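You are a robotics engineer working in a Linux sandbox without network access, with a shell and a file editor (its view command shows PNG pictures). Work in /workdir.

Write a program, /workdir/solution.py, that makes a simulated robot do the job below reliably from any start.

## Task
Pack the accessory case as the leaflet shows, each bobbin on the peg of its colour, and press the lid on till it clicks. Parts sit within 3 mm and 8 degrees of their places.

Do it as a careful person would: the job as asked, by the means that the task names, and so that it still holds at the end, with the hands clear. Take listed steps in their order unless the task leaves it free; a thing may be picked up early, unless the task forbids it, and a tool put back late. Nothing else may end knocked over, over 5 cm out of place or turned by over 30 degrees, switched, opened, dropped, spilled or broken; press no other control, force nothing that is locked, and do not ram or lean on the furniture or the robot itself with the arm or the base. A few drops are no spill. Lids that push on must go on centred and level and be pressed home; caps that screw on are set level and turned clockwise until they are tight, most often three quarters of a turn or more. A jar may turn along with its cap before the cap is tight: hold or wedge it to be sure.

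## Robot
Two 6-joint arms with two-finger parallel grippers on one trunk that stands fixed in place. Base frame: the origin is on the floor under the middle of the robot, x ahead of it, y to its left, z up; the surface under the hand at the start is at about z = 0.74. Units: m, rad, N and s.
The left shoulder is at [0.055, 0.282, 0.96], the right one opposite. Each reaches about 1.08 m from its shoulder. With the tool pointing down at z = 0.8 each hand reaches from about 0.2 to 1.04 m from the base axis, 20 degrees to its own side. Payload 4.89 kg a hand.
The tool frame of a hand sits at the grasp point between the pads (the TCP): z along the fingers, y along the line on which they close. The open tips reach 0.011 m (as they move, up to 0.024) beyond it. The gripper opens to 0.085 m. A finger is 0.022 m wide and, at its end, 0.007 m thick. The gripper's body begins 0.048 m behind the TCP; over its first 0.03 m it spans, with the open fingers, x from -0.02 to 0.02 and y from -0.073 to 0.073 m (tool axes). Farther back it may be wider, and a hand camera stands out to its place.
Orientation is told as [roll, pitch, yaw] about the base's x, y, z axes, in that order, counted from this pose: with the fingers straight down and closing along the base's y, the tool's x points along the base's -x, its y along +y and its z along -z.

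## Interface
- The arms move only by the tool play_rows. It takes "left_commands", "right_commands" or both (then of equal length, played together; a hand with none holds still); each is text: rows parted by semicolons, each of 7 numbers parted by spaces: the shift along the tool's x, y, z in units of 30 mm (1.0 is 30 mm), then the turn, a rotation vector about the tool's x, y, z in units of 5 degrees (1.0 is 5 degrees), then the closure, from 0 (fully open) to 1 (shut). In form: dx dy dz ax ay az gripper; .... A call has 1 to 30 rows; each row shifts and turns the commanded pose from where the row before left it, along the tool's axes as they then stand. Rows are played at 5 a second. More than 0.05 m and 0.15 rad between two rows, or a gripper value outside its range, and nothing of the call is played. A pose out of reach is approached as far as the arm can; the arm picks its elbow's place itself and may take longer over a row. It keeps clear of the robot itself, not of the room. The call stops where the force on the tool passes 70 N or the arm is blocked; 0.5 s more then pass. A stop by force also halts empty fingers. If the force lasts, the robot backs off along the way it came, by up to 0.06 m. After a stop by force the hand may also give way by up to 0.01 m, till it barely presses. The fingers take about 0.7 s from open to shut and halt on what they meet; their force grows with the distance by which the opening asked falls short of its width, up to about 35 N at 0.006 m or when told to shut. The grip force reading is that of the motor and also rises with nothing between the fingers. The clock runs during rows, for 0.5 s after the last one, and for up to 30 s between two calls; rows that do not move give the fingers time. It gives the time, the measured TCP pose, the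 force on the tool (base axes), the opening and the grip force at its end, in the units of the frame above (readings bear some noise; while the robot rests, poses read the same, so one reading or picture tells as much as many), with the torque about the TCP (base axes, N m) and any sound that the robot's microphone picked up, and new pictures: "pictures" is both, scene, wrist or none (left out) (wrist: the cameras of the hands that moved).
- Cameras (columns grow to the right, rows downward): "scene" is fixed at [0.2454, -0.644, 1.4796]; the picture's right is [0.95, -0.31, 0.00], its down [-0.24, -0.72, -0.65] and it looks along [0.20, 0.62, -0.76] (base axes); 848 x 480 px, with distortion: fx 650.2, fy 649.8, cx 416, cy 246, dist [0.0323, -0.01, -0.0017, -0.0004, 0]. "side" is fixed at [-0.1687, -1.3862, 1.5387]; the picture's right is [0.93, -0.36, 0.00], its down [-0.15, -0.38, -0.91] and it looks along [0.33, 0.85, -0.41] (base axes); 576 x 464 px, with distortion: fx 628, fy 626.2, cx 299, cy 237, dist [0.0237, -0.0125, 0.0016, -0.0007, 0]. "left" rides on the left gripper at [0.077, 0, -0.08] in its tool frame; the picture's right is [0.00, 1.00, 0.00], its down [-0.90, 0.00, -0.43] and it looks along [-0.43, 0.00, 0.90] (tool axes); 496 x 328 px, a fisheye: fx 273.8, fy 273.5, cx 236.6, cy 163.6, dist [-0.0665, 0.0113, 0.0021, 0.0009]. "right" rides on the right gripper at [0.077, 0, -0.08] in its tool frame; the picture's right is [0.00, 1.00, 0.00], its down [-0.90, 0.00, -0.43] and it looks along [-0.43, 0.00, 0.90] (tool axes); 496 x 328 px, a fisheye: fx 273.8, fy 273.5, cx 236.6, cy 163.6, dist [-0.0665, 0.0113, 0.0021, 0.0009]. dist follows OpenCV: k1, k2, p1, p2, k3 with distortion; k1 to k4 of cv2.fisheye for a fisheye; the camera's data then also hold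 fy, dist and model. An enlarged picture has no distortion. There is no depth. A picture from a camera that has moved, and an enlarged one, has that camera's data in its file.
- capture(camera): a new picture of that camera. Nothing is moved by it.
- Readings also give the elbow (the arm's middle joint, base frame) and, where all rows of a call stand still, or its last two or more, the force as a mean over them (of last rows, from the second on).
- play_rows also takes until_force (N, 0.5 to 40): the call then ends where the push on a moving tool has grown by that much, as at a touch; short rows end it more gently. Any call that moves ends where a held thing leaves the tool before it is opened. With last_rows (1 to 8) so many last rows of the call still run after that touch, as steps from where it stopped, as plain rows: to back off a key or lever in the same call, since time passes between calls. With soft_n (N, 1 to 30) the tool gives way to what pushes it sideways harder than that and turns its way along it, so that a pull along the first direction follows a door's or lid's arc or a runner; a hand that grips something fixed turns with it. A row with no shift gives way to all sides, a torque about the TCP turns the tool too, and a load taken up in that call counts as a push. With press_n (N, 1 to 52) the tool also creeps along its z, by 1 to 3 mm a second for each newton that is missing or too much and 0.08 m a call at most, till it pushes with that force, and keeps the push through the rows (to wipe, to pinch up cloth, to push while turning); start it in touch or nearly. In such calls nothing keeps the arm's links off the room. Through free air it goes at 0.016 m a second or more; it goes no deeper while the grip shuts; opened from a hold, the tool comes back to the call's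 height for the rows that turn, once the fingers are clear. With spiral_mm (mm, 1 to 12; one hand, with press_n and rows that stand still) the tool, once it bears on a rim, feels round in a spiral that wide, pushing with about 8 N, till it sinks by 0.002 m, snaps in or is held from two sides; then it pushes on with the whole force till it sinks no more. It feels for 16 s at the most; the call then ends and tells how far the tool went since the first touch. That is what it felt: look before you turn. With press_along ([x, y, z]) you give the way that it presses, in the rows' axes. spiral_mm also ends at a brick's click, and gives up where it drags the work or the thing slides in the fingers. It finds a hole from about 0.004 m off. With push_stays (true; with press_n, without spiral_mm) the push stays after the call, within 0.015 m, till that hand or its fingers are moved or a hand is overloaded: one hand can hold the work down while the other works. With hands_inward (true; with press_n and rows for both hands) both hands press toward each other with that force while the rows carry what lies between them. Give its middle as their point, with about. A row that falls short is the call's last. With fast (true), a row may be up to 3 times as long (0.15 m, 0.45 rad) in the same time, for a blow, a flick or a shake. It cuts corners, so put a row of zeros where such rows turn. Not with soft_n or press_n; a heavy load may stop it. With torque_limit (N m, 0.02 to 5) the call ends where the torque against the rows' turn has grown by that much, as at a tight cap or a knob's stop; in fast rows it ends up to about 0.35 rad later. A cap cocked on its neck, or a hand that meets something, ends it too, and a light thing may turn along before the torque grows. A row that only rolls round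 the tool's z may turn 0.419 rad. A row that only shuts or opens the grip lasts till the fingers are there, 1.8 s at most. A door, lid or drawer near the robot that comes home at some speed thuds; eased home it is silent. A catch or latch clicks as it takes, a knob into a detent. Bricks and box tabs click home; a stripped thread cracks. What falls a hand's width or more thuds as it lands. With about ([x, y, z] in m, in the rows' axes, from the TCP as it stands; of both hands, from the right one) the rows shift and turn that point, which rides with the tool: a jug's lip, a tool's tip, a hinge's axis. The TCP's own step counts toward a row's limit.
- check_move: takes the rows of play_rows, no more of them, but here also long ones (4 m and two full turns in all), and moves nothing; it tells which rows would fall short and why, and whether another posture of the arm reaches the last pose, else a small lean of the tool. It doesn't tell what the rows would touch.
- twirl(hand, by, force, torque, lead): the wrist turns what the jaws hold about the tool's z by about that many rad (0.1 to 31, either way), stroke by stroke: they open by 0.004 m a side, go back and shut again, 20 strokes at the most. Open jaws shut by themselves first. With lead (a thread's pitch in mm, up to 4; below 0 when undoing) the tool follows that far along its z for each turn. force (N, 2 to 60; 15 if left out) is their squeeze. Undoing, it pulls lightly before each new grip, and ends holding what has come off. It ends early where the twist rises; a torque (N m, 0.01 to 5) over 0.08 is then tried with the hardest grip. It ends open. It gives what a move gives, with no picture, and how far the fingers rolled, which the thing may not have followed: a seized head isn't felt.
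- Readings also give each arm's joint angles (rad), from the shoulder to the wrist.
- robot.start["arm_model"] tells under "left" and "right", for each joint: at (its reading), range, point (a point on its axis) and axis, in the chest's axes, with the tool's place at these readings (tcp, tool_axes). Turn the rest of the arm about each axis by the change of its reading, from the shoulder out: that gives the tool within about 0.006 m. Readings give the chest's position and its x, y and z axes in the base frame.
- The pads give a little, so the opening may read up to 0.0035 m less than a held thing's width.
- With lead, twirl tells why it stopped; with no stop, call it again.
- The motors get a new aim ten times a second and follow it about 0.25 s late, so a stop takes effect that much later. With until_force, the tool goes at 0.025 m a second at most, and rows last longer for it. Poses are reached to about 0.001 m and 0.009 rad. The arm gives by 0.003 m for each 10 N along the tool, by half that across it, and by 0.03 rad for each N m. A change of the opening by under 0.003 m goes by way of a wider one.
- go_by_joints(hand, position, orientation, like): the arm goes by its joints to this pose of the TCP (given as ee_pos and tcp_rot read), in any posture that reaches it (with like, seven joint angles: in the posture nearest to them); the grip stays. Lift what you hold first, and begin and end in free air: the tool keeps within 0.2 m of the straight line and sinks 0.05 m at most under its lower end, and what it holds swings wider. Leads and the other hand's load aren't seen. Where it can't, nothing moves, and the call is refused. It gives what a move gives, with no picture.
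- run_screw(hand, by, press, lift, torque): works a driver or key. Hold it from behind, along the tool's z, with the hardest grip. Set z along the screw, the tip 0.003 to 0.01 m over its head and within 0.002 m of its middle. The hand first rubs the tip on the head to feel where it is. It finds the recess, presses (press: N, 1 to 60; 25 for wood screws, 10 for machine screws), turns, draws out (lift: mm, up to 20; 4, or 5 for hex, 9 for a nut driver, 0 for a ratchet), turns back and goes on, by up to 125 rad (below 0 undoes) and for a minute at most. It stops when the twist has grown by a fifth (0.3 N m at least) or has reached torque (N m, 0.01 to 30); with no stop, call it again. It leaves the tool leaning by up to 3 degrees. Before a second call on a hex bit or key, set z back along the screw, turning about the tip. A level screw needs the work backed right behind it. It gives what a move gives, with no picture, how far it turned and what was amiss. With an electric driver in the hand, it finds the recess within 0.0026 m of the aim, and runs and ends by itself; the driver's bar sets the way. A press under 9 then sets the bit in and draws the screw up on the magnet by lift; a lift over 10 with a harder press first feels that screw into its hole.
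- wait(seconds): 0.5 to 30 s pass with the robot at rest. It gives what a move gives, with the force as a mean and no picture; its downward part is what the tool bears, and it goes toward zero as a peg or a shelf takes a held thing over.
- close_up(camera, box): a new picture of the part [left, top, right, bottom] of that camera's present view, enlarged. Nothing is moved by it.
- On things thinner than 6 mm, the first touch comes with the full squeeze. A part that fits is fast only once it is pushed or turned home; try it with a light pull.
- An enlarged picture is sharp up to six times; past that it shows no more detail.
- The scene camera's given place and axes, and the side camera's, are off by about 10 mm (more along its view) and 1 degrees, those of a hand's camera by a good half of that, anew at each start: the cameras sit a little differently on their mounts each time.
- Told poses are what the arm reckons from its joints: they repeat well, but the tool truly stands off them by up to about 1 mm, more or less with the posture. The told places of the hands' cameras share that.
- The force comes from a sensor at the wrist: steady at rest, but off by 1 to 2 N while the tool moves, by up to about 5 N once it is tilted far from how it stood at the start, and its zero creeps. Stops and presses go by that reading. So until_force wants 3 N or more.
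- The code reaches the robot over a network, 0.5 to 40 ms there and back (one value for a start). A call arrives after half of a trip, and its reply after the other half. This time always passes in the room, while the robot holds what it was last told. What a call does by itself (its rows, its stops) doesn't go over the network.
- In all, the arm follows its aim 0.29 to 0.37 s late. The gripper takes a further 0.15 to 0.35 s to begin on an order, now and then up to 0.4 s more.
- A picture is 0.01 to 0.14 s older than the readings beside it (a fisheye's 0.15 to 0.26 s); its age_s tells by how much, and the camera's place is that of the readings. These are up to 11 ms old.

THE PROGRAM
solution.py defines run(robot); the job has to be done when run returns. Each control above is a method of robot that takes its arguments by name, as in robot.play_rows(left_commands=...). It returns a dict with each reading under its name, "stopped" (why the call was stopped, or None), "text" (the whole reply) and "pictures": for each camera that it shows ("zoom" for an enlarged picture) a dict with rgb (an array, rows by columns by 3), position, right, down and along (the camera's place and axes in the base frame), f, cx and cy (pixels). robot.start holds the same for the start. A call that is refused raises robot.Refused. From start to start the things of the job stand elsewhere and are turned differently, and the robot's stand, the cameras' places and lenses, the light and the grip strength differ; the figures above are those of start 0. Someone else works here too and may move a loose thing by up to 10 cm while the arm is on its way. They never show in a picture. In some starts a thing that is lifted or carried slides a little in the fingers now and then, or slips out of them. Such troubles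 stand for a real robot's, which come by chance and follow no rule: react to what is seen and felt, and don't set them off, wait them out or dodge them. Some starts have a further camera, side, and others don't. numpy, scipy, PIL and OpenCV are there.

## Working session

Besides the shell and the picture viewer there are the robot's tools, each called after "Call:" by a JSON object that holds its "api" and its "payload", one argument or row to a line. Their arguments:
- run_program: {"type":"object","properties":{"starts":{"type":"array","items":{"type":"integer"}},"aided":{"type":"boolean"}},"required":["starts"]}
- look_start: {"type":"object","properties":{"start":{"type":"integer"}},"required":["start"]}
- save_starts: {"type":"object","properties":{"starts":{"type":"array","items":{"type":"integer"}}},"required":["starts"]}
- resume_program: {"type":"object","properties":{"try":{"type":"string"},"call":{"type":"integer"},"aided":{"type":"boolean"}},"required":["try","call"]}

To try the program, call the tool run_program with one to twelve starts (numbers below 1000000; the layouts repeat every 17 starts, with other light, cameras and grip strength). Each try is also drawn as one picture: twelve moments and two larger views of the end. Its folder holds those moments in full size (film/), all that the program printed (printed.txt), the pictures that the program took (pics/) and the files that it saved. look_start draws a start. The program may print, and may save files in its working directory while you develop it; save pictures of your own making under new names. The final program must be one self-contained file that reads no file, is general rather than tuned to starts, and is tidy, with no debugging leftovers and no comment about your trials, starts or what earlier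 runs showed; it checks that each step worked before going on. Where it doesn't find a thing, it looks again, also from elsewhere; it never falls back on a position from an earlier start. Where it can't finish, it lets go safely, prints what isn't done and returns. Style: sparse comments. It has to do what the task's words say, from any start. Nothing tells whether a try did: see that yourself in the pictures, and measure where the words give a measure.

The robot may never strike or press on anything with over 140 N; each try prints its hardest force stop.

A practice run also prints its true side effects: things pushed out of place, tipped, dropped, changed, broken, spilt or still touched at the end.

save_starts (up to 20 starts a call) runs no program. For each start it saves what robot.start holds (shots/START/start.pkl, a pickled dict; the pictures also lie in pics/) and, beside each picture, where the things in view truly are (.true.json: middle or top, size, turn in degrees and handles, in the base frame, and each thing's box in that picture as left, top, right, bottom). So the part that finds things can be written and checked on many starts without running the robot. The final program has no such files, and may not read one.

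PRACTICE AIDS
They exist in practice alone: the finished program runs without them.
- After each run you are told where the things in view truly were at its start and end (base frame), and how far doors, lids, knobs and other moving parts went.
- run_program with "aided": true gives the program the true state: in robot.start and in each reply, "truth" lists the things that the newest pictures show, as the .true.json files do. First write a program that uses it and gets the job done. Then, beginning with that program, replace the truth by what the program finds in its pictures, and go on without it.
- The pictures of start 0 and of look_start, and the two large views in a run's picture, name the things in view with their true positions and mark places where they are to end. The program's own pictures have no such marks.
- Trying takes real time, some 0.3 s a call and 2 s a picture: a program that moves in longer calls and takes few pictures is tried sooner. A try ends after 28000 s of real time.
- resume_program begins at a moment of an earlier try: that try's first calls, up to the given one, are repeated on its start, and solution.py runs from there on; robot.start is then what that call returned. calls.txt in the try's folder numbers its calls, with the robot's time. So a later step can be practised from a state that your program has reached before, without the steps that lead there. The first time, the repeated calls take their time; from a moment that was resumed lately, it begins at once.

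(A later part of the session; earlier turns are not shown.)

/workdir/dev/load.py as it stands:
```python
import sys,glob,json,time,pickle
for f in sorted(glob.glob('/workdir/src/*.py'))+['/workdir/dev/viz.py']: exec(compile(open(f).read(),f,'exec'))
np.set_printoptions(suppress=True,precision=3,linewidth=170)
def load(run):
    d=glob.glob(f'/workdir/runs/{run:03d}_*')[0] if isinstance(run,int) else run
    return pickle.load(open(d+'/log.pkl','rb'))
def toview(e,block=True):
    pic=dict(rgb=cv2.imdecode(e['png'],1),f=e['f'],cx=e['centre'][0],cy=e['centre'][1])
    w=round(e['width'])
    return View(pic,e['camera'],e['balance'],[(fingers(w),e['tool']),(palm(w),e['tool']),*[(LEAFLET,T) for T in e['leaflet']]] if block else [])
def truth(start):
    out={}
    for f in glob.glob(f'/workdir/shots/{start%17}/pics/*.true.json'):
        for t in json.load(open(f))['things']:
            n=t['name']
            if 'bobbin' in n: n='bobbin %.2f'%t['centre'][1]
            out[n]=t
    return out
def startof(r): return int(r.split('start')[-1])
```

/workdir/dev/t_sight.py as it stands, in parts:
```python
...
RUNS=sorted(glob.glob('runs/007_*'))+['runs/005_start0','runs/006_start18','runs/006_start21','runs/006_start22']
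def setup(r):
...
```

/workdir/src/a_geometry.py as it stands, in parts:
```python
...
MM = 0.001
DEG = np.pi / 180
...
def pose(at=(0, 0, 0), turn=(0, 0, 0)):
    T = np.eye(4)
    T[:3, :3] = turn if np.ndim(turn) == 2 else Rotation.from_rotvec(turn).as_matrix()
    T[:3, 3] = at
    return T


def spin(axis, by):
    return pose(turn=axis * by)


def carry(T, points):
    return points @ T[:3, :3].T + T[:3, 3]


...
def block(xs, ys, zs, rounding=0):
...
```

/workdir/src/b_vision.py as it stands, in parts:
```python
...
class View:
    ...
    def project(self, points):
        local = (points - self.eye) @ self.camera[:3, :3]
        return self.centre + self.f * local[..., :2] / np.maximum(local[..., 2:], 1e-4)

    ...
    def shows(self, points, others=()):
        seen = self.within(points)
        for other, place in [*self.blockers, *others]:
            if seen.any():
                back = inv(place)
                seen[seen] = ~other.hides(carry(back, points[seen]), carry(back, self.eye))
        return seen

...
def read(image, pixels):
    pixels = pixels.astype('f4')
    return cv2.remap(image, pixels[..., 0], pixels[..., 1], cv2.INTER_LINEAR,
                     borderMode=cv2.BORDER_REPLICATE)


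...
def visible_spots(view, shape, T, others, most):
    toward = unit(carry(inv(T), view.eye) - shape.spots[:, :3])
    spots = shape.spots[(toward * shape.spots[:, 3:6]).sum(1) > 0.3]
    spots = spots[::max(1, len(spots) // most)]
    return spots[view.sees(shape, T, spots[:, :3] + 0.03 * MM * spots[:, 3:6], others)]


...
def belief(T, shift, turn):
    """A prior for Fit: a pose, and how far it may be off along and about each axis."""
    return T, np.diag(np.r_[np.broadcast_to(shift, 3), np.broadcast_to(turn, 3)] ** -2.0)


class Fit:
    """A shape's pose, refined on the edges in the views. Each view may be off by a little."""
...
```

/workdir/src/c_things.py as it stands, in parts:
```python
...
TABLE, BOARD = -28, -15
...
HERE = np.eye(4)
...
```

View /workdir/view/a.png

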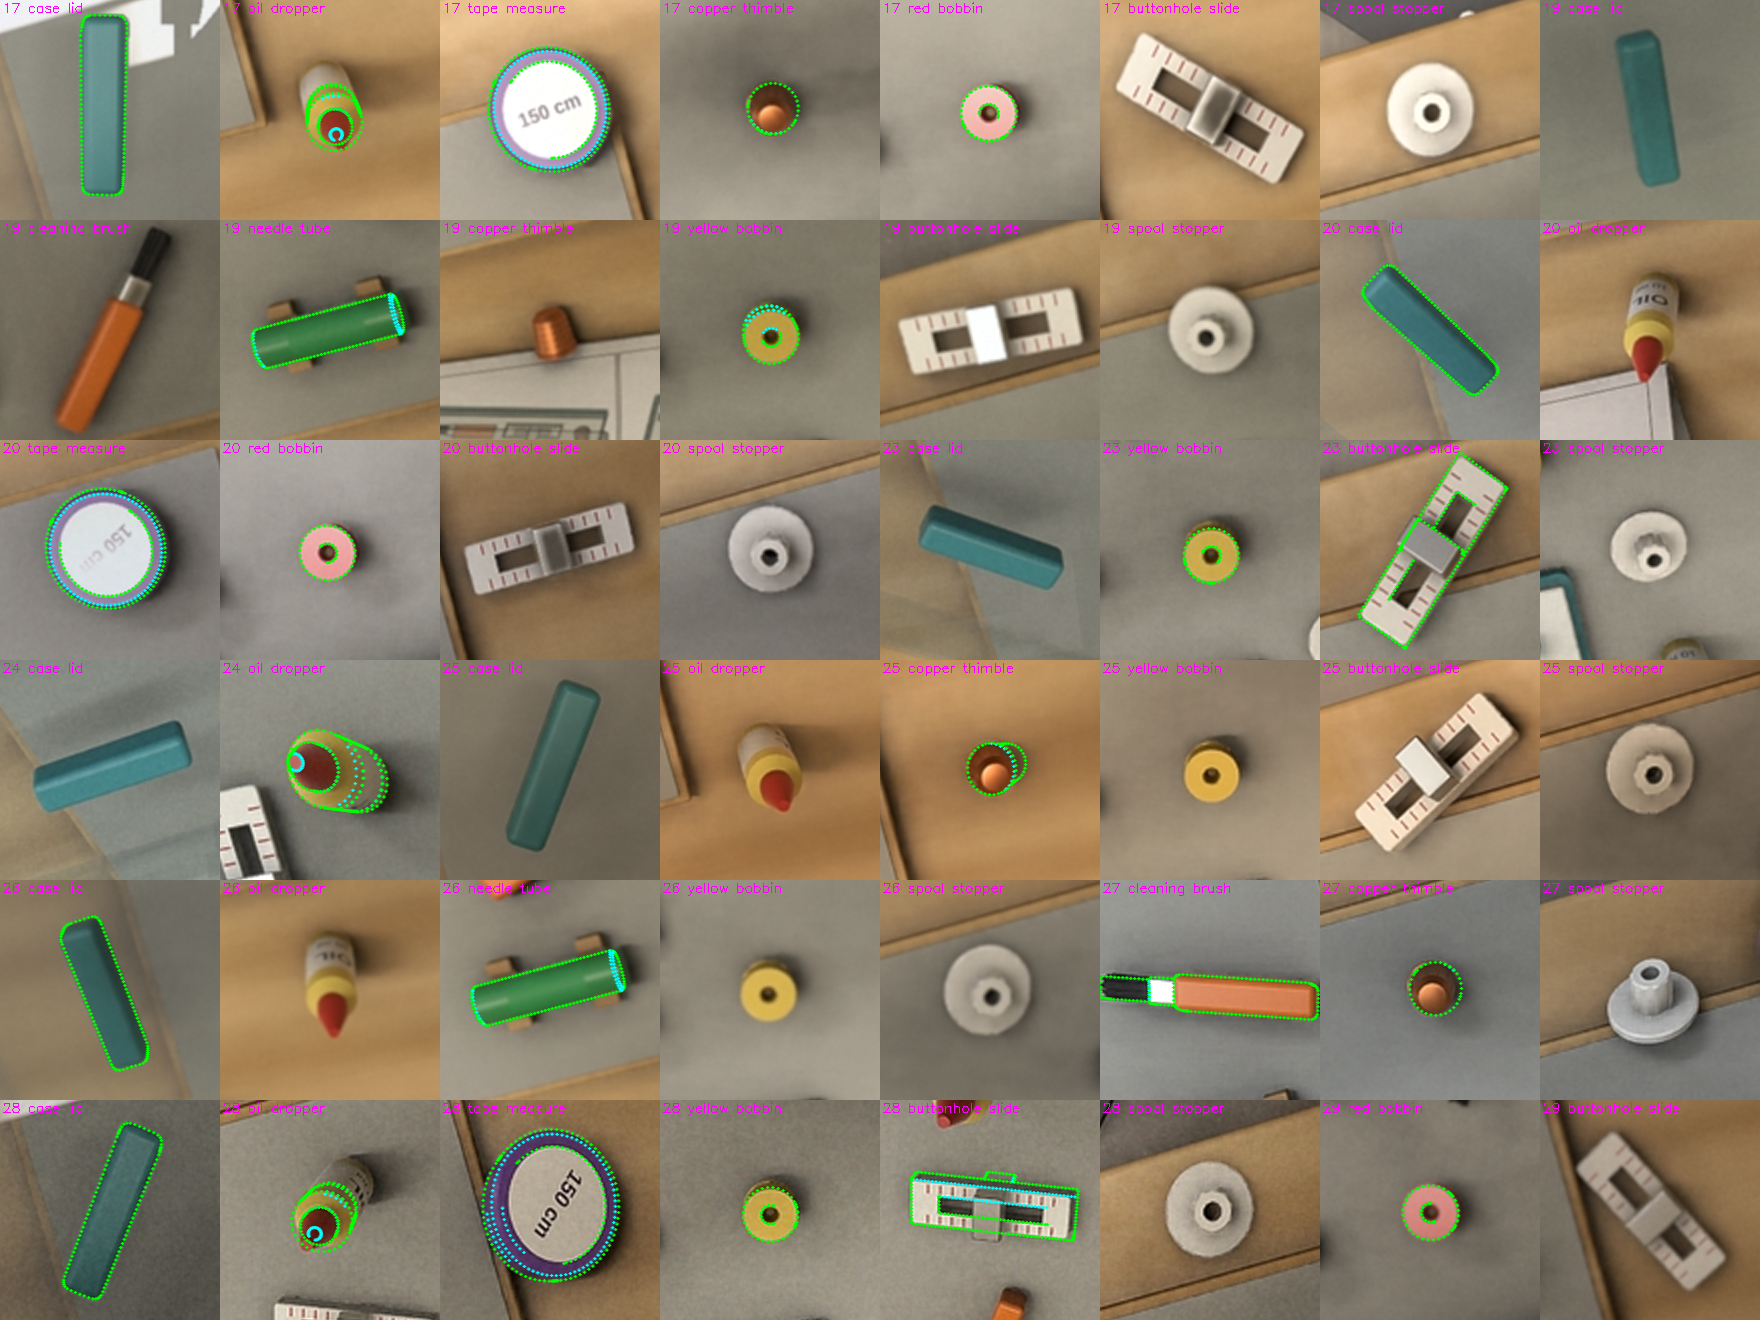

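```bash
cd /workdir && cat > dev/t_col.py <<'E'
__name__='x'
exec(open('/workdir/dev/t_sight.py').read())
S={}
def add(k,v,pts):
    if len(pts): S.setdefault(k,[]).append(read(v.smooth,v.project(pts)[None])[0])
for r in RUNS:
    if '005' in r: continue
    room,views,T=setup(r)
    for p in room.things:
        c,tilt,yaw=T[p.name]
        if p.name=='needle tube': P=pose(c,X*np.pi/2)
        elif tilt: continue
        else: P=pose(c,Z*yaw*DEG)@pose(-p.body.middle)
        for v in views:
            if v.shows(carry(P,p.shape.corners)).mean()<.99: continue
            f=max((Fit([v],p.shape,P@F,(1.5,1,1),prior=belief(P@F,.002,(.01,.01,.02))) for F in(HERE,spin(Z,np.pi))),key=lambda f:f.score)
            sp=visible_spots(v,p.shape,f.T,[],200)
            for i,col in enumerate(p.shape.colours):
                if col: add((col,p.name.split()[-1]),v,carry(f.T,sp[sp[:,6]==i,:3]))
    for v in views:
        for k,pts in(('wood',block(np.arange(-180,100,8),np.arange(400,450,8),(TABLE,))),('wood',block(np.arange(-235,-200,8),np.arange(-100,300,8),(TABLE,))),('board',block(np.arange(-105,-85,4),np.arange(-100,100,8),(BOARD,)))):
            pts=pts*MM;add((k,''),v,pts[v.shows(pts)])
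W=1440;im=np.full((620,W,3),255,'u1')
for k,l in sorted(S.items()):
    rgb=np.vstack(l);h=cv2.cvtColor(rgb[None].astype('f4'),cv2.COLOR_RGB2HSV)[0]
    hh=(h[:,0]+30)%360-30
    med=np.array([np.median(cv2.cvtColor(a[None].astype('f4'),cv2.COLOR_RGB2HSV)[0],0) for a in l])
    mh=(med[:,0]+30)%360-30
    print('%-22s n%3d hue'%(' '.join(k),len(l)),np.percentile(hh,[5,50,95]).round(),'sat',np.percentile(h[:,1],[5,25,50,95]).round(2),'val',np.percentile(h[:,2],[5,50,95]).round(2),'| medians hue',mh.min().round(),mh.max().round(),'sat %.2f %.2f'%(med[:,1].min(),med[:,1].max()))
E
python dev/t_col.py
```

```text
black brush            n 25 hue [-22.  25. 313.] sat [0.02 0.04 0.05 0.22] val [0.07 0.14 0.28] | medians hue 12.0 330.0 sat 0.02 0.14
black stopper          n 23 hue [ 20.  33. 219.] sat [0.02 0.07 0.12 0.35] val [0.09 0.2  0.38] | medians hue 24.0 263.0 sat 0.01 0.36
blue bobbin            n 89 hue [218. 219. 223.] sat [0.33 0.44 0.48 0.59] val [0.2  0.54 0.86] | medians hue 218.0 225.0 sat 0.24 0.63
board                  n 76 hue [-11.  30. 173.] sat [0.   0.01 0.02 0.04] val [0.44 0.55 0.7 ] | medians hue -30.0 326.0 sat 0.00 0.04
green tube             n 15 hue [122. 136. 139.] sat [0.35 0.45 0.52 0.59] val [0.33 0.44 0.59] | medians hue 135.0 137.0 sat 0.51 0.53
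orange brush           n 25 hue [19. 22. 25.] sat [0.49 0.61 0.69 0.81] val [0.29 0.66 0.85] | medians hue 19.0 25.0 sat 0.53 0.79
orange thimble         n 41 hue [21. 22. 27.] sat [0.38 0.58 0.64 0.81] val [0.27 0.42 0.83] | medians hue 21.0 27.0 sat 0.28 0.77
purple measure         n 14 hue [252. 269. 303.] sat [0.23 0.3  0.36 0.5 ] val [0.22 0.47 0.77] | medians hue 263.0 284.0 sat 0.27 0.44
red bobbin             n 87 hue [-4. -1.  4.] sat [0.31 0.48 0.53 0.68] val [0.25 0.58 0.85] | medians hue -11.0 181.0 sat 0.20 0.69
red dropper            n 22 hue [ 3.  8. 20.] sat [0.57 0.66 0.71 0.79] val [0.32 0.44 0.61] | medians hue 4.0 12.0 sat 0.61 0.76
teal lid               n 18 hue [180. 188. 191.] sat [0.24 0.39 0.46 0.52] val [0.25 0.42 0.66] | medians hue 186.0 190.0 sat 0.41 0.51
white dropper          n 11 hue [  7.  33. 278.] sat [0.02 0.03 0.07 0.28] val [0.35 0.47 0.66] | medians hue 17.0 274.0 sat 0.02 0.17
white measure          n 14 hue [-19. 221. 314.] sat [0.01 0.02 0.03 0.19] val [0.66 0.89 1.09] | medians hue -28.0 298.0 sat 0.01 0.20
white slide            n 20 hue [-18.  14. 282.] sat [0.01 0.03 0.04 0.25] val [0.21 0.63 0.88] | medians hue 14.0 291.0 sat 0.03 0.08
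white stopper          n 46 hue [-20.  22. 316.] sat [0.01 0.02 0.03 0.11] val [0.38 0.67 0.99] | medians hue -15.0 326.0 sat 0.02 0.10
wood                   n 75 hue [31. 33. 35.] sat [0.3  0.36 0.4  0.46] val [0.46 0.61 0.82] | medians hue 32.0 35.0 sat 0.30 0.43
yellow bobbin          n 16 hue [43. 45. 52.] sat [0.33 0.48 0.55 0.63] val [0.45 0.74 0.91] | medians hue 44.0 54.0 sat 0.31 0.58
yellow dropper         n 33 hue [36. 44. 47.] sat [0.35 0.48 0.53 0.61] val [0.35 0.57 0.78] | medians hue 37.0 47.0 sat 0.28 0.56
```

```bash
cd /workdir && ls -la . src dev runs && cat build.py && cat src/a_geometry.py src/b_vision.py
```

```text
.:
total 152
drwxr-xr-x  9 agent agent  4096 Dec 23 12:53 .
drwxr-xr-x 22 root  root   4096 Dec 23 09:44 ..
-rw-r--r--  1 agent agent 37180 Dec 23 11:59 all_truth.txt
-rw-r--r--  1 agent agent   278 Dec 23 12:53 build.py
drwxr-xr-x  2 agent agent  4096 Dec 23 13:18 dev
-rw-r--r--  1 agent agent   591 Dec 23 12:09 lm.py
-rw-r--r--  1 agent agent   538 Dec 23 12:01 mont.py
drwxr-xr-x  2 agent agent  4096 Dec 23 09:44 pics
drwxr-xr-x 24 agent agent  4096 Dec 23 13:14 runs
drwxr-xr-x 19 agent agent  4096 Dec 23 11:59 shots
-rw-r--r--  1 agent agent 63560 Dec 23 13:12 solution.py
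drwxr-xr-x  2 agent agent  4096 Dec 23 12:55 src
drwxr-xr-x  3 agent agent  4096 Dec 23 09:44 start0
drwxr-xr-x  2 agent agent  4096 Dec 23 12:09 view

dev:
total 112
drwxr-xr-x 2 agent agent 4096 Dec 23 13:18 .
drwxr-xr-x 9 agent agent 4096 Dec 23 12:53 ..
-rw-r--r-- 1 agent agent 1399 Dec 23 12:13 ba.pkl
-rw-r--r-- 1 agent agent 4066 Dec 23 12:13 ba.py
-rw-r--r-- 1 agent agent 2483 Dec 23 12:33 cal.py
-rw-r--r-- 1 agent agent  440 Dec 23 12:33 cal_left.pkl
-rw-r--r-- 1 agent agent  440 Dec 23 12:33 cal_right.pkl
-rw-r--r-- 1 agent agent 2475 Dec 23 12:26 casefit.py
-rw-r--r-- 1 agent agent 1297 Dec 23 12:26 common.py
-rw-r--r-- 1 agent agent  721 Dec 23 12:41 cradle.py
-rw-r--r-- 1 agent agent 3005 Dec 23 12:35 dims.py
-rw-r--r-- 1 agent agent 1090 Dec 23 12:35 fitparts.py
-rw-r--r-- 1 agent agent 1154 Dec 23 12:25 grip.py
-rw-r--r-- 1 agent agent 2520 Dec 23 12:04 lib0.py
-rw-r--r-- 1 agent agent 1442 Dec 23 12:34 lidfit.py
-rw-r--r-- 1 agent agent  950 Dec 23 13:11 load.py
-rw-r--r-- 1 agent agent 1183 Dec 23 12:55 log.py
-rw-r--r-- 1 agent agent 1827 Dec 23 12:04 m1.py
-rw-r--r-- 1 agent agent 3033 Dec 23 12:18 m2.py
-rw-r--r-- 1 agent agent 1658 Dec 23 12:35 models0.py
-rw-r--r-- 1 agent agent 1048 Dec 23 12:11 rect.py
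-rw-r--r-- 1 agent agent  775 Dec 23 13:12 survey_only.py
-rw-r--r-- 1 agent agent  361 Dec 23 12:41 t.py
-rw-r--r-- 1 agent agent  846 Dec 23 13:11 t_cal.py
-rw-r--r-- 1 agent agent  829 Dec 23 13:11 t_cal2.py
-rw-r--r-- 1 agent agent 1736 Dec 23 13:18 t_col.py
-rw-r--r-- 1 agent agent 2458 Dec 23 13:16 t_sight.py
-rw-r--r-- 1 agent agent  867 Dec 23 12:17 viz.py

runs:
total 96
drwxr-xr-x 24 agent agent 4096 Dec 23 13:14 .
drwxr-xr-x  9 agent agent 4096 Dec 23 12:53 ..
drwxr-xr-x  4 agent agent 4096 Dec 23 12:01 002_start8
drwxr-xr-x  4 agent agent 4096 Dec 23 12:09 003_start13
drwxr-xr-x  4 agent agent 4096 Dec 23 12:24 004_start2
drwxr-xr-x  4 agent agent 4096 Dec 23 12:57 005_start0
drwxr-xr-x  4 agent agent 4096 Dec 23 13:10 006_start17
drwxr-xr-x  4 agent agent 4096 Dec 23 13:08 006_start18
drwxr-xr-x  4 agent agent 4096 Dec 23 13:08 006_start19
drwxr-xr-x  4 agent agent 4096 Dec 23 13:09 006_start20
drwxr-xr-x  4 agent agent 4096 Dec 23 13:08 006_start21
drwxr-xr-x  4 agent agent 4096 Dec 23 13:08 006_start22
drwxr-xr-x  4 agent agent 4096 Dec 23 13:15 007_start17
drwxr-xr-x  4 agent agent 4096 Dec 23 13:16 007_start19
drwxr-xr-x  4 agent agent 4096 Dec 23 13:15 007_start20
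drwxr-xr-x  4 agent agent 4096 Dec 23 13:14 007_start23
drwxr-xr-x  4 agent agent 4096 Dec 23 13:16 007_start24
drwxr-xr-x  4 agent agent 4096 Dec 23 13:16 007_start25
drwxr-xr-x  4 agent agent 4096 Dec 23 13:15 007_start26
drwxr-xr-x  4 agent agent 4096 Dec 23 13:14 007_start27
drwxr-xr-x  4 agent agent 4096 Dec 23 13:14 007_start28
drwxr-xr-x  4 agent agent 4096 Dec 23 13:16 007_start29
drwxr-xr-x  4 agent agent 4096 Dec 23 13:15 007_start32
drwxr-xr-x  4 agent agent 4096 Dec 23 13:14 007_start33

src:
total 88
drwxr-xr-x 2 agent agent  4096 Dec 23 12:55 .
drwxr-xr-x 9 agent agent  4096 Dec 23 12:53 ..
-rw-r--r-- 1 agent agent  5754 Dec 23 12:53 a_geometry.py
-rw-r--r-- 1 agent agent 11139 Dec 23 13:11 b_vision.py
-rw-r--r-- 1 agent agent 12338 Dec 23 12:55 c_things.py
-rw-r--r-- 1 agent agent 12333 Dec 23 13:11 d_room.py
-rw-r--r-- 1 agent agent 12397 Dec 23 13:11 e_arm.py
-rw-r--r-- 1 agent agent  4695 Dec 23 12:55 f_plan.py
-rw-r--r-- 1 agent agent  2938 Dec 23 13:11 g_job.py
import sys,glob
src='\n\n'.join(open(f).read().rstrip('\n')+'\n' for f in sorted(glob.glob('/workdir/src/*.py')))
for extra in sys.argv[1:]:
    src+='\n\n'+open(f'/workdir/dev/{extra}.py').read()
open('/workdir/solution.py','w').write(src)
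print(len(src.splitlines()),'lines')
"""Packs the sewing accessory case in the leaflet's order and presses its lid on.

Every thing has a small model of convex solids that is fitted to enlarged pictures from the
hand cameras. Poses are 4 x 4 matrices in the frame of the case, whose z = 0 is the top of its
insert. Models are written in mm, all else is in m.
"""
import contextlib
import itertools
from collections import namedtuple
from functools import cache, cached_property

import cv2
import numpy as np
from scipy.optimize import least_squares
from scipy.spatial import ConvexHull
from scipy.spatial.transform import Rotation

MM = 0.001
DEG = np.pi / 180
X, Y, Z = np.eye(3)
norm, inv = np.linalg.norm, np.linalg.inv


class Setback(Exception):
    """A step did not work and may be tried again."""


# ---------------------------------------------------------------- poses and shapes

def pose(at=(0, 0, 0), turn=(0, 0, 0)):
    T = np.eye(4)
    T[:3, :3] = turn if np.ndim(turn) == 2 else Rotation.from_rotvec(turn).as_matrix()
    T[:3, 3] = at
    return T


def spin(axis, by):
    return pose(turn=axis * by)


def carry(T, points):
    return points @ T[:3, :3].T + T[:3, 3]


def rotvec(R):
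    return Rotation.from_matrix(R[:3, :3]).as_rotvec()


def unit(v):
    return v / np.maximum(norm(v, axis=-1, keepdims=True), 1e-12)


def difference(A, B):
    """Shift and turn that take pose B to pose A."""
    return np.r_[A[:3, 3] - B[:3, 3], rotvec(A[:3, :3] @ B[:3, :3].T)]


def nudged(T, step):
    return pose(T[:3, 3] + step[:3], Rotation.from_rotvec(step[3:]).as_matrix() @ T[:3, :3])


def swing(a, b):
    """The smallest turn from direction a to direction b."""
    axis = np.cross(a, b)
    square = np.cross(a, X if abs(a[0]) < 0.9 else Y)
    return spin(unit(axis if norm(axis) > 1e-9 else square), np.arctan2(norm(axis), a @ b))


def angle(a, b):
    return np.arccos(np.clip(a @ b, -1, 1))


def raised(T, height):
    return pose(Z * height) @ T


def thinned(points, cell):
    return points[np.unique(np.floor(points / cell), axis=0, return_index=True)[1]]


def ring(radius, z, x=0, y=0, n=32):
    a = np.arange(n) * 2 * np.pi / n
    return np.c_[x + radius * np.cos(a), y + radius * np.sin(a), np.full(n, z)]


def lathe(*profile, x=0, y=0, n=32):
    return np.vstack([ring(r, z, x, y, n) for r, z in profile])


def block(xs, ys, zs, rounding=0):
    corners = np.array(list(itertools.product(xs, ys, zs)), float)
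    if not rounding:
        return corners
    outward = np.sign(corners - corners.mean(0)) * rounding
    ways = unit(np.array([way for way in itertools.product((0, 1, 2), repeat=3) if 2 in way], float))
    return np.vstack([corners + outward * (way - 1) for way in ways])


def pocket(x, *widths, z=-1.2):
    """Outline along y, from (y, half width) in rising y; counter-clockwise like a ring."""
    return np.array([(x + w, y, z) for y, w in widths] + [(x - w, y, z) for y, w in widths[::-1]])


class Shape:
    """Convex solids (corners, colour) and flat marks (outline, dark inside or not), in mm."""

    def __init__(self, *solids, marks=(), step=1.5):
        self.solids, self.planes, edges, spots = solids, [], [], []
        self.colours = [colour for _, colour in solids]
        rng = np.random.default_rng(0)
        for index, (corners, _) in enumerate(solids):
            hull = ConvexHull(corners)
            normals = hull.equations[:, :3]
            self.planes.append(np.unique(hull.equations.round(6), axis=0) * [1, 1, 1, MM])
            for i, (face, others) in enumerate(zip(hull.simplices, hull.neighbors)):
                for k, j in enumerate(others):
                    if j > i and normals[i] @ normals[j] < 0.9999:
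                        edges += self.sample(*corners[np.delete(face, k)], normals[i], normals[j],
                                             index, 0, step)
                a, b, c = corners[face]
                count = int(norm(np.cross(b - a, c - a)) / 2 / (1.6 * step) ** 2 + rng.random())
                spots += [[*p * MM, *normals[i], index]
                          for p in rng.dirichlet([1.5] * 3, count) @ corners[face]]
        for outline, dark_inside in marks:
            for a, b in zip(outline, np.roll(outline, -1, 0)):
                edges += self.sample(a, b, Z, Z, -1, 1 if dark_inside else -1, step)
        self.edges, self.spots = np.array(edges), np.array(spots).reshape(-1, 7)
        self.corners = np.vstack([s[0] for s in solids] + [m[0] for m in marks]) * MM
        self.middle = (self.corners.min(0) + self.corners.max(0)) / 2
        self.radius = norm(self.corners - self.middle, axis=1).max()
        self.skin = np.vstack([self.edges[:, :3], self.spots[:, :3]])

    @staticmethod
    def sample(a, b, n1, n2, solid, sense, step):
        count = max(1, round(norm(b - a) / step))
        return [[*(a + (b - a) * (i + 0.5) / count) * MM, *unit(b - a), *n1, *n2, solid, sense]
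                for i in range(count)]

    def hides(self, points, eye):
        hidden = np.zeros(len(points), bool)
        near = norm(np.cross(unit(points - eye), self.middle - eye), axis=1) < self.radius
        for planes in self.planes if near.any() else ():
            here = points[near] @ planes[:, :3].T + planes[:, 3]
            there = planes[:, :3] @ eye + planes[:, 3]
            cut = here / (here - there + 1e-15)
            enter = np.where(here > 0, np.where(there > 0, 2, cut), 0).max(1)
            leave = np.where((here <= 0) & (there > 0), cut, 1).min(1)
            hidden[near] |= enter < leave
        return hidden

    def distance(self, points):
        """A lower bound of each point's distance from the solids, below 0 inside."""
        return np.min([(points @ p[:, :3].T + p[:, 3]).max(1) for p in self.planes], axis=0)


# ---------------------------------------------------------------- pictures and model fitting

# Hue from, hue to, least saturation, after white balance.
HUES = {'red': (345, 372, 0.25), 'orange': (12, 30, 0.55), 'yellow': (44, 66, 0.3),
        'green': (105, 158, 0.3), 'teal': (163, 200, 0.2), 'blue': (205, 240, 0.22),
        'purple': (255, 325, 0.18)}


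def ramp(value, low, high):
    return np.clip((value - low) / (high - low), 0, 1)


class View:
    """An enlarged picture with the place of its camera."""

    def __init__(self, picture, camera, balance, blockers=()):
        self.picture, self.rgb, self.camera, self.blockers = picture, picture['rgb'], camera, blockers
        self.f, self.centre = picture['f'], np.array([picture['cx'], picture['cy']])
        self.size = np.array(self.rgb.shape[1::-1])
        self.eye, self.balance, self.masks = camera[:3, 3], balance, {}

    @cached_property
    def smooth(self):
        return cv2.GaussianBlur((self.rgb * self.balance / 255).astype('f4'), (0, 0), 0.8)

    @cached_property
    def hsv(self):
        return cv2.cvtColor(self.smooth, cv2.COLOR_RGB2HSV)

    @cached_property
    def tones(self):
        """Brightness and two colour differences, damped in bright areas."""
        mix = np.array([[0.4, 0.4, 0.4], [0.9, -0.9, 0], [0.45, 0.45, -0.9]], 'f4')
        return np.log(self.smooth + 0.25) @ mix.T

    def mask(self, colour):
        """How well each pixel fits the colour, from 0 to 1."""
        if colour not in self.masks:
            hue, saturation, value = np.moveaxis(self.hsv, 2, 0)
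            if colour in HUES:
                low, high, least = HUES[colour]
                off = np.abs((hue - (low + high) / 2 + 180) % 360 - 180) - (high - low) / 2
                fit = (ramp(off, 3, -3) * ramp(saturation, least - 0.07, least + 0.07)
                       * ramp(value, 0.06, 0.12))
            elif colour == 'white':
                fit = ramp(saturation, 0.3, 0.2) * ramp(value, 0.15, 0.3)
            else:
                fit = ramp(value, 0.4, 0.25)
            self.masks[colour] = fit.astype('f4')
        return self.masks[colour]

    def project(self, points):
        local = (points - self.eye) @ self.camera[:3, :3]
        return self.centre + self.f * local[..., :2] / np.maximum(local[..., 2:], 1e-4)

    def on_level(self, pixels, z):
        rays = np.insert((pixels - self.centre) / self.f, 2, 1, axis=-1) @ self.camera[:3, :3].T
        return self.eye + rays * (z - self.eye[2]) / np.minimum(rays[..., 2:], -1e-3)

    def pixel_size(self, point):
        return max((point - self.eye) @ self.camera[:3, 2], 0.01) / self.f

    def within(self, points, margin=3):
        pixels = self.project(points)
        return ((pixels > margin) & (pixels < self.size - 1 - margin)).all(-1)

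    def shows(self, points, others=()):
        seen = self.within(points)
        for other, place in [*self.blockers, *others]:
            if seen.any():
                back = inv(place)
                seen[seen] = ~other.hides(carry(back, points[seen]), carry(back, self.eye))
        return seen

    def sees(self, shape, T, points, others):
        """Which of the shape's own points are in plain view."""
        return self.shows(carry(T, points), others) & ~shape.hides(points, carry(inv(T), self.eye))

    def patch(self, point, half):
        """The picture turned to face a point, where a pixel is then 1 mm wide."""
        ray, size = point - self.eye, 2 * half + 1
        camera = pose(self.eye, (swing(self.camera[:3, 2], unit(ray)) @ self.camera)[:3, :3])
        steps = ((np.arange(3 * size) - 1) / 3 - half) * MM
        grid = np.dstack([*np.meshgrid(steps, steps), np.full((3 * size, 3 * size), norm(ray))])
        rgb = cv2.resize(read(self.rgb, self.project(carry(camera, grid))), (size, size),
                         interpolation=cv2.INTER_AREA)
        return View(dict(rgb=rgb, f=norm(ray) / MM, cx=half, cy=half), camera, self.balance)


def read(image, pixels):
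    pixels = pixels.astype('f4')
    return cv2.remap(image, pixels[..., 0], pixels[..., 1], cv2.INTER_LINEAR,
                     borderMode=cv2.BORDER_REPLICATE)


def visible_edges(view, shape, T, others, most):
    """Outline, crease and mark samples in view, and which of them are outline."""
    edges = shape.edges
    toward = unit(carry(inv(T), view.eye) - edges[:, :3])
    facing1, facing2 = (toward * edges[:, 6:9]).sum(1), (toward * edges[:, 9:12]).sum(1)
    outline = facing1 * facing2 < 0
    sharp = ((edges[:, 6:9] * edges[:, 9:12]).sum(1) < 0.8) | (edges[:, 13] != 0)
    chosen = np.flatnonzero(outline | (sharp & (np.minimum(facing1, facing2) > 0.1)))
    chosen = chosen[view.within(carry(T, edges[chosen, :3]))]
    chosen = chosen[np.linspace(0, len(chosen) - 1, min(len(chosen), most)).astype(int)]
    edges, outline = edges[chosen], outline[chosen]
    lifted = edges[:, :3] + 0.03 * MM * unit(edges[:, 6:9] + edges[:, 9:12])
    seen = view.sees(shape, T, lifted, others)
    return edges[seen], outline[seen]


def visible_spots(view, shape, T, others, most):
    toward = unit(carry(inv(T), view.eye) - shape.spots[:, :3])
    spots = shape.spots[(toward * shape.spots[:, 3:6]).sum(1) > 0.3]
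    spots = spots[::max(1, len(spots) // most)]
    return spots[view.sees(shape, T, spots[:, :3] + 0.03 * MM * spots[:, 3:6], others)]


def match_edges(view, shape, T, edges, outline, reach):
    """Seeks each edge sample across its line: offsets (m), strengths and 3D search directions."""
    points = carry(T, edges[:, :3])
    tangent = edges[:, 3:6] @ T[:3, :3].T
    outward = np.where(edges[:, 13:] != 0, np.cross(edges[:, 3:6], Z) * edges[:, 13:],
                       edges[:, 6:9] + edges[:, 9:12]) @ T[:3, :3].T
    across = unit(np.cross(tangent, points - view.eye))
    across *= np.where((across * outward).sum(1) < 0, -1, 1)[:, None]
    pixels = view.project(points)
    along = unit(view.project(points + 0.1 * MM * tangent) - pixels)
    normal = along[:, ::-1] * [1, -1]
    rate = ((view.project(points + 0.1 * MM * across) - pixels) * normal).sum(1) / (0.1 * MM)
    normal *= np.sign(rate)[:, None]
    span = max(reach / view.pixel_size(points.mean(0)), 2.5)
    stride = max(1, span / 20)
    steps = np.arange(-int(span / stride) - 2, int(span / stride) + 3) * stride
    line = pixels[:, None] + steps[:, None] * normal[:, None]
    rise = sum(read(view.tones, line + k * along[:, None]) for k in (-1.5, 0, 1.5)) / 3
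    rise = rise[:, 2:] - rise[:, :-2]
    sideways = read(view.tones, line + along[:, None]) - read(view.tones, line - along[:, None])
    strength = np.maximum(norm(rise, axis=2) - 0.7 * norm(sideways[:, 1:-1], axis=2), 0)
    strength[(edges[:, 13:] != 0) & (rise[..., 0] < 0)] = 0
    merit = np.sqrt(strength) * np.exp(-0.5 * (steps[1:-1] / span) ** 2)
    for index, colour in enumerate(shape.colours):
        rows = outline & (edges[:, 12] == index)
        if colour and rows.any():
            mask, gap = view.mask(colour), (1.5 + stride) * normal[rows, None]
            inside, outside = (read(mask, line[rows, 1:-1] + k * gap) for k in (-1, 1))
            merit[rows] *= 0.3 + inside * (1 - 0.7 * outside)
    peak = (strength[:, 1:-1] >= strength[:, 2:]) & (strength[:, 1:-1] >= strength[:, :-2])
    best = (merit[:, 1:-1] * peak).argmax(1)
    rows = np.arange(len(best))
    a, b, c = (strength[rows, best + k] for k in range(3))
    offset = steps[best + 2] + stride * np.clip(0.5 * (a - c) / np.minimum(a - 2 * b + c, -1e-6), -1, 1)
    return offset / np.abs(rate), b * peak[rows, best], across, points


def belief(T, shift, turn):
    """A prior for Fit: a pose, and how far it may be off along and about each axis."""
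    return T, np.diag(np.r_[np.broadcast_to(shift, 3), np.broadcast_to(turn, 3)] ** -2.0)


class Fit:
    """A shape's pose, refined on the edges in the views. Each view may be off by a little."""

    def __init__(self, views, shape, T, reaches, others=(), prior=None, most=200):
        self.views, self.shape, self.others, self.T = views, shape, others, T
        self.shifts = np.zeros((len(views), 3))
        self.information = np.zeros((6, 6))
        for reach in reaches:
            self.improve(reach * MM, prior, most)

    def as_seen(self):
        return [(view, pose(shift) @ self.T) for view, shift in zip(self.views, self.shifts)]

    def improve(self, reach, prior, most):
        size, found = 6 + self.shifts.size, []
        for i, (view, T) in enumerate(self.as_seen()):
            edges, outline = visible_edges(view, self.shape, T, self.others, most)
            if len(edges) >= 4:
                offset, strength, across, points = match_edges(view, self.shape, T, edges, outline, reach)
                J = np.zeros((len(edges), size))
                J[:, :6] = np.c_[across, np.cross(points - T[:3, 3], across)]
                J[:, 6 + 3 * i:9 + 3 * i] = across
                scale = max(0.15 * reach, 0.6 * view.pixel_size(points.mean(0)))
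                found.append((J, offset, ramp(strength, 0.015, 0.08), np.full(len(edges), scale)))
        if not found:
            return
        J, offset, weight, scale = map(np.concatenate, zip(*found))
        play = 0.5 * MM if len(self.views) > 1 else 0.001 * MM
        hold = np.diag([0.01 ** -2] * 3 + [0.3 ** -2] * 3 + [play ** -2] * self.shifts.size)
        pull = np.r_[np.zeros(6), -self.shifts.ravel() / play ** 2]
        if prior is not None:
            hold[:6, :6] += prior[1]
            pull[:6] = prior[1] @ difference(prior[0], self.T)
        step = np.zeros(size)
        for widen in (4, 2, 1, 1):
            trust = weight / (1 + ((offset - J @ step) / (widen * scale)) ** 2) / (3 * scale) ** 2
            information = (J.T * trust) @ J
            step = np.linalg.solve(information + hold, (J.T * trust) @ offset + pull)
        self.T, self.information = nudged(self.T, step[:6]), information[:6, :6]
        self.shifts += step[6:].reshape(-1, 3)

    @cached_property
    def score(self):
        """From 0 to 1: how well the views bear out the shape's edges and colours."""
        shape, hits, shades = self.shape, [], {}
        for view, T in self.as_seen():
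            edges, outline = visible_edges(view, shape, T, self.others, 300)
            if len(edges) < 12:
                continue
            near = max(0.3 * MM, 0.9 * view.pixel_size(carry(T, shape.middle)))
            offset, strength, _, _ = match_edges(view, shape, T, edges, outline, 2 * near)
            hits.append(ramp(strength, 0.015, 0.05) * ramp(np.abs(offset), 1.6 * near, 0.6 * near))
            spots = visible_spots(view, shape, T, self.others, 200)
            for index, colour in enumerate(shape.colours):
                pixels = view.project(carry(T, spots[spots[:, 6] == index, :3]))
                if colour and len(pixels):
                    shades.setdefault(colour, []).extend(read(view.mask(colour), pixels[None])[0])
        means = [np.mean(values) for values in shades.values() if len(values) > 5]
        return float(np.concatenate(hits).mean() * np.sqrt(min(means, default=1))) if hits else 0.0
```

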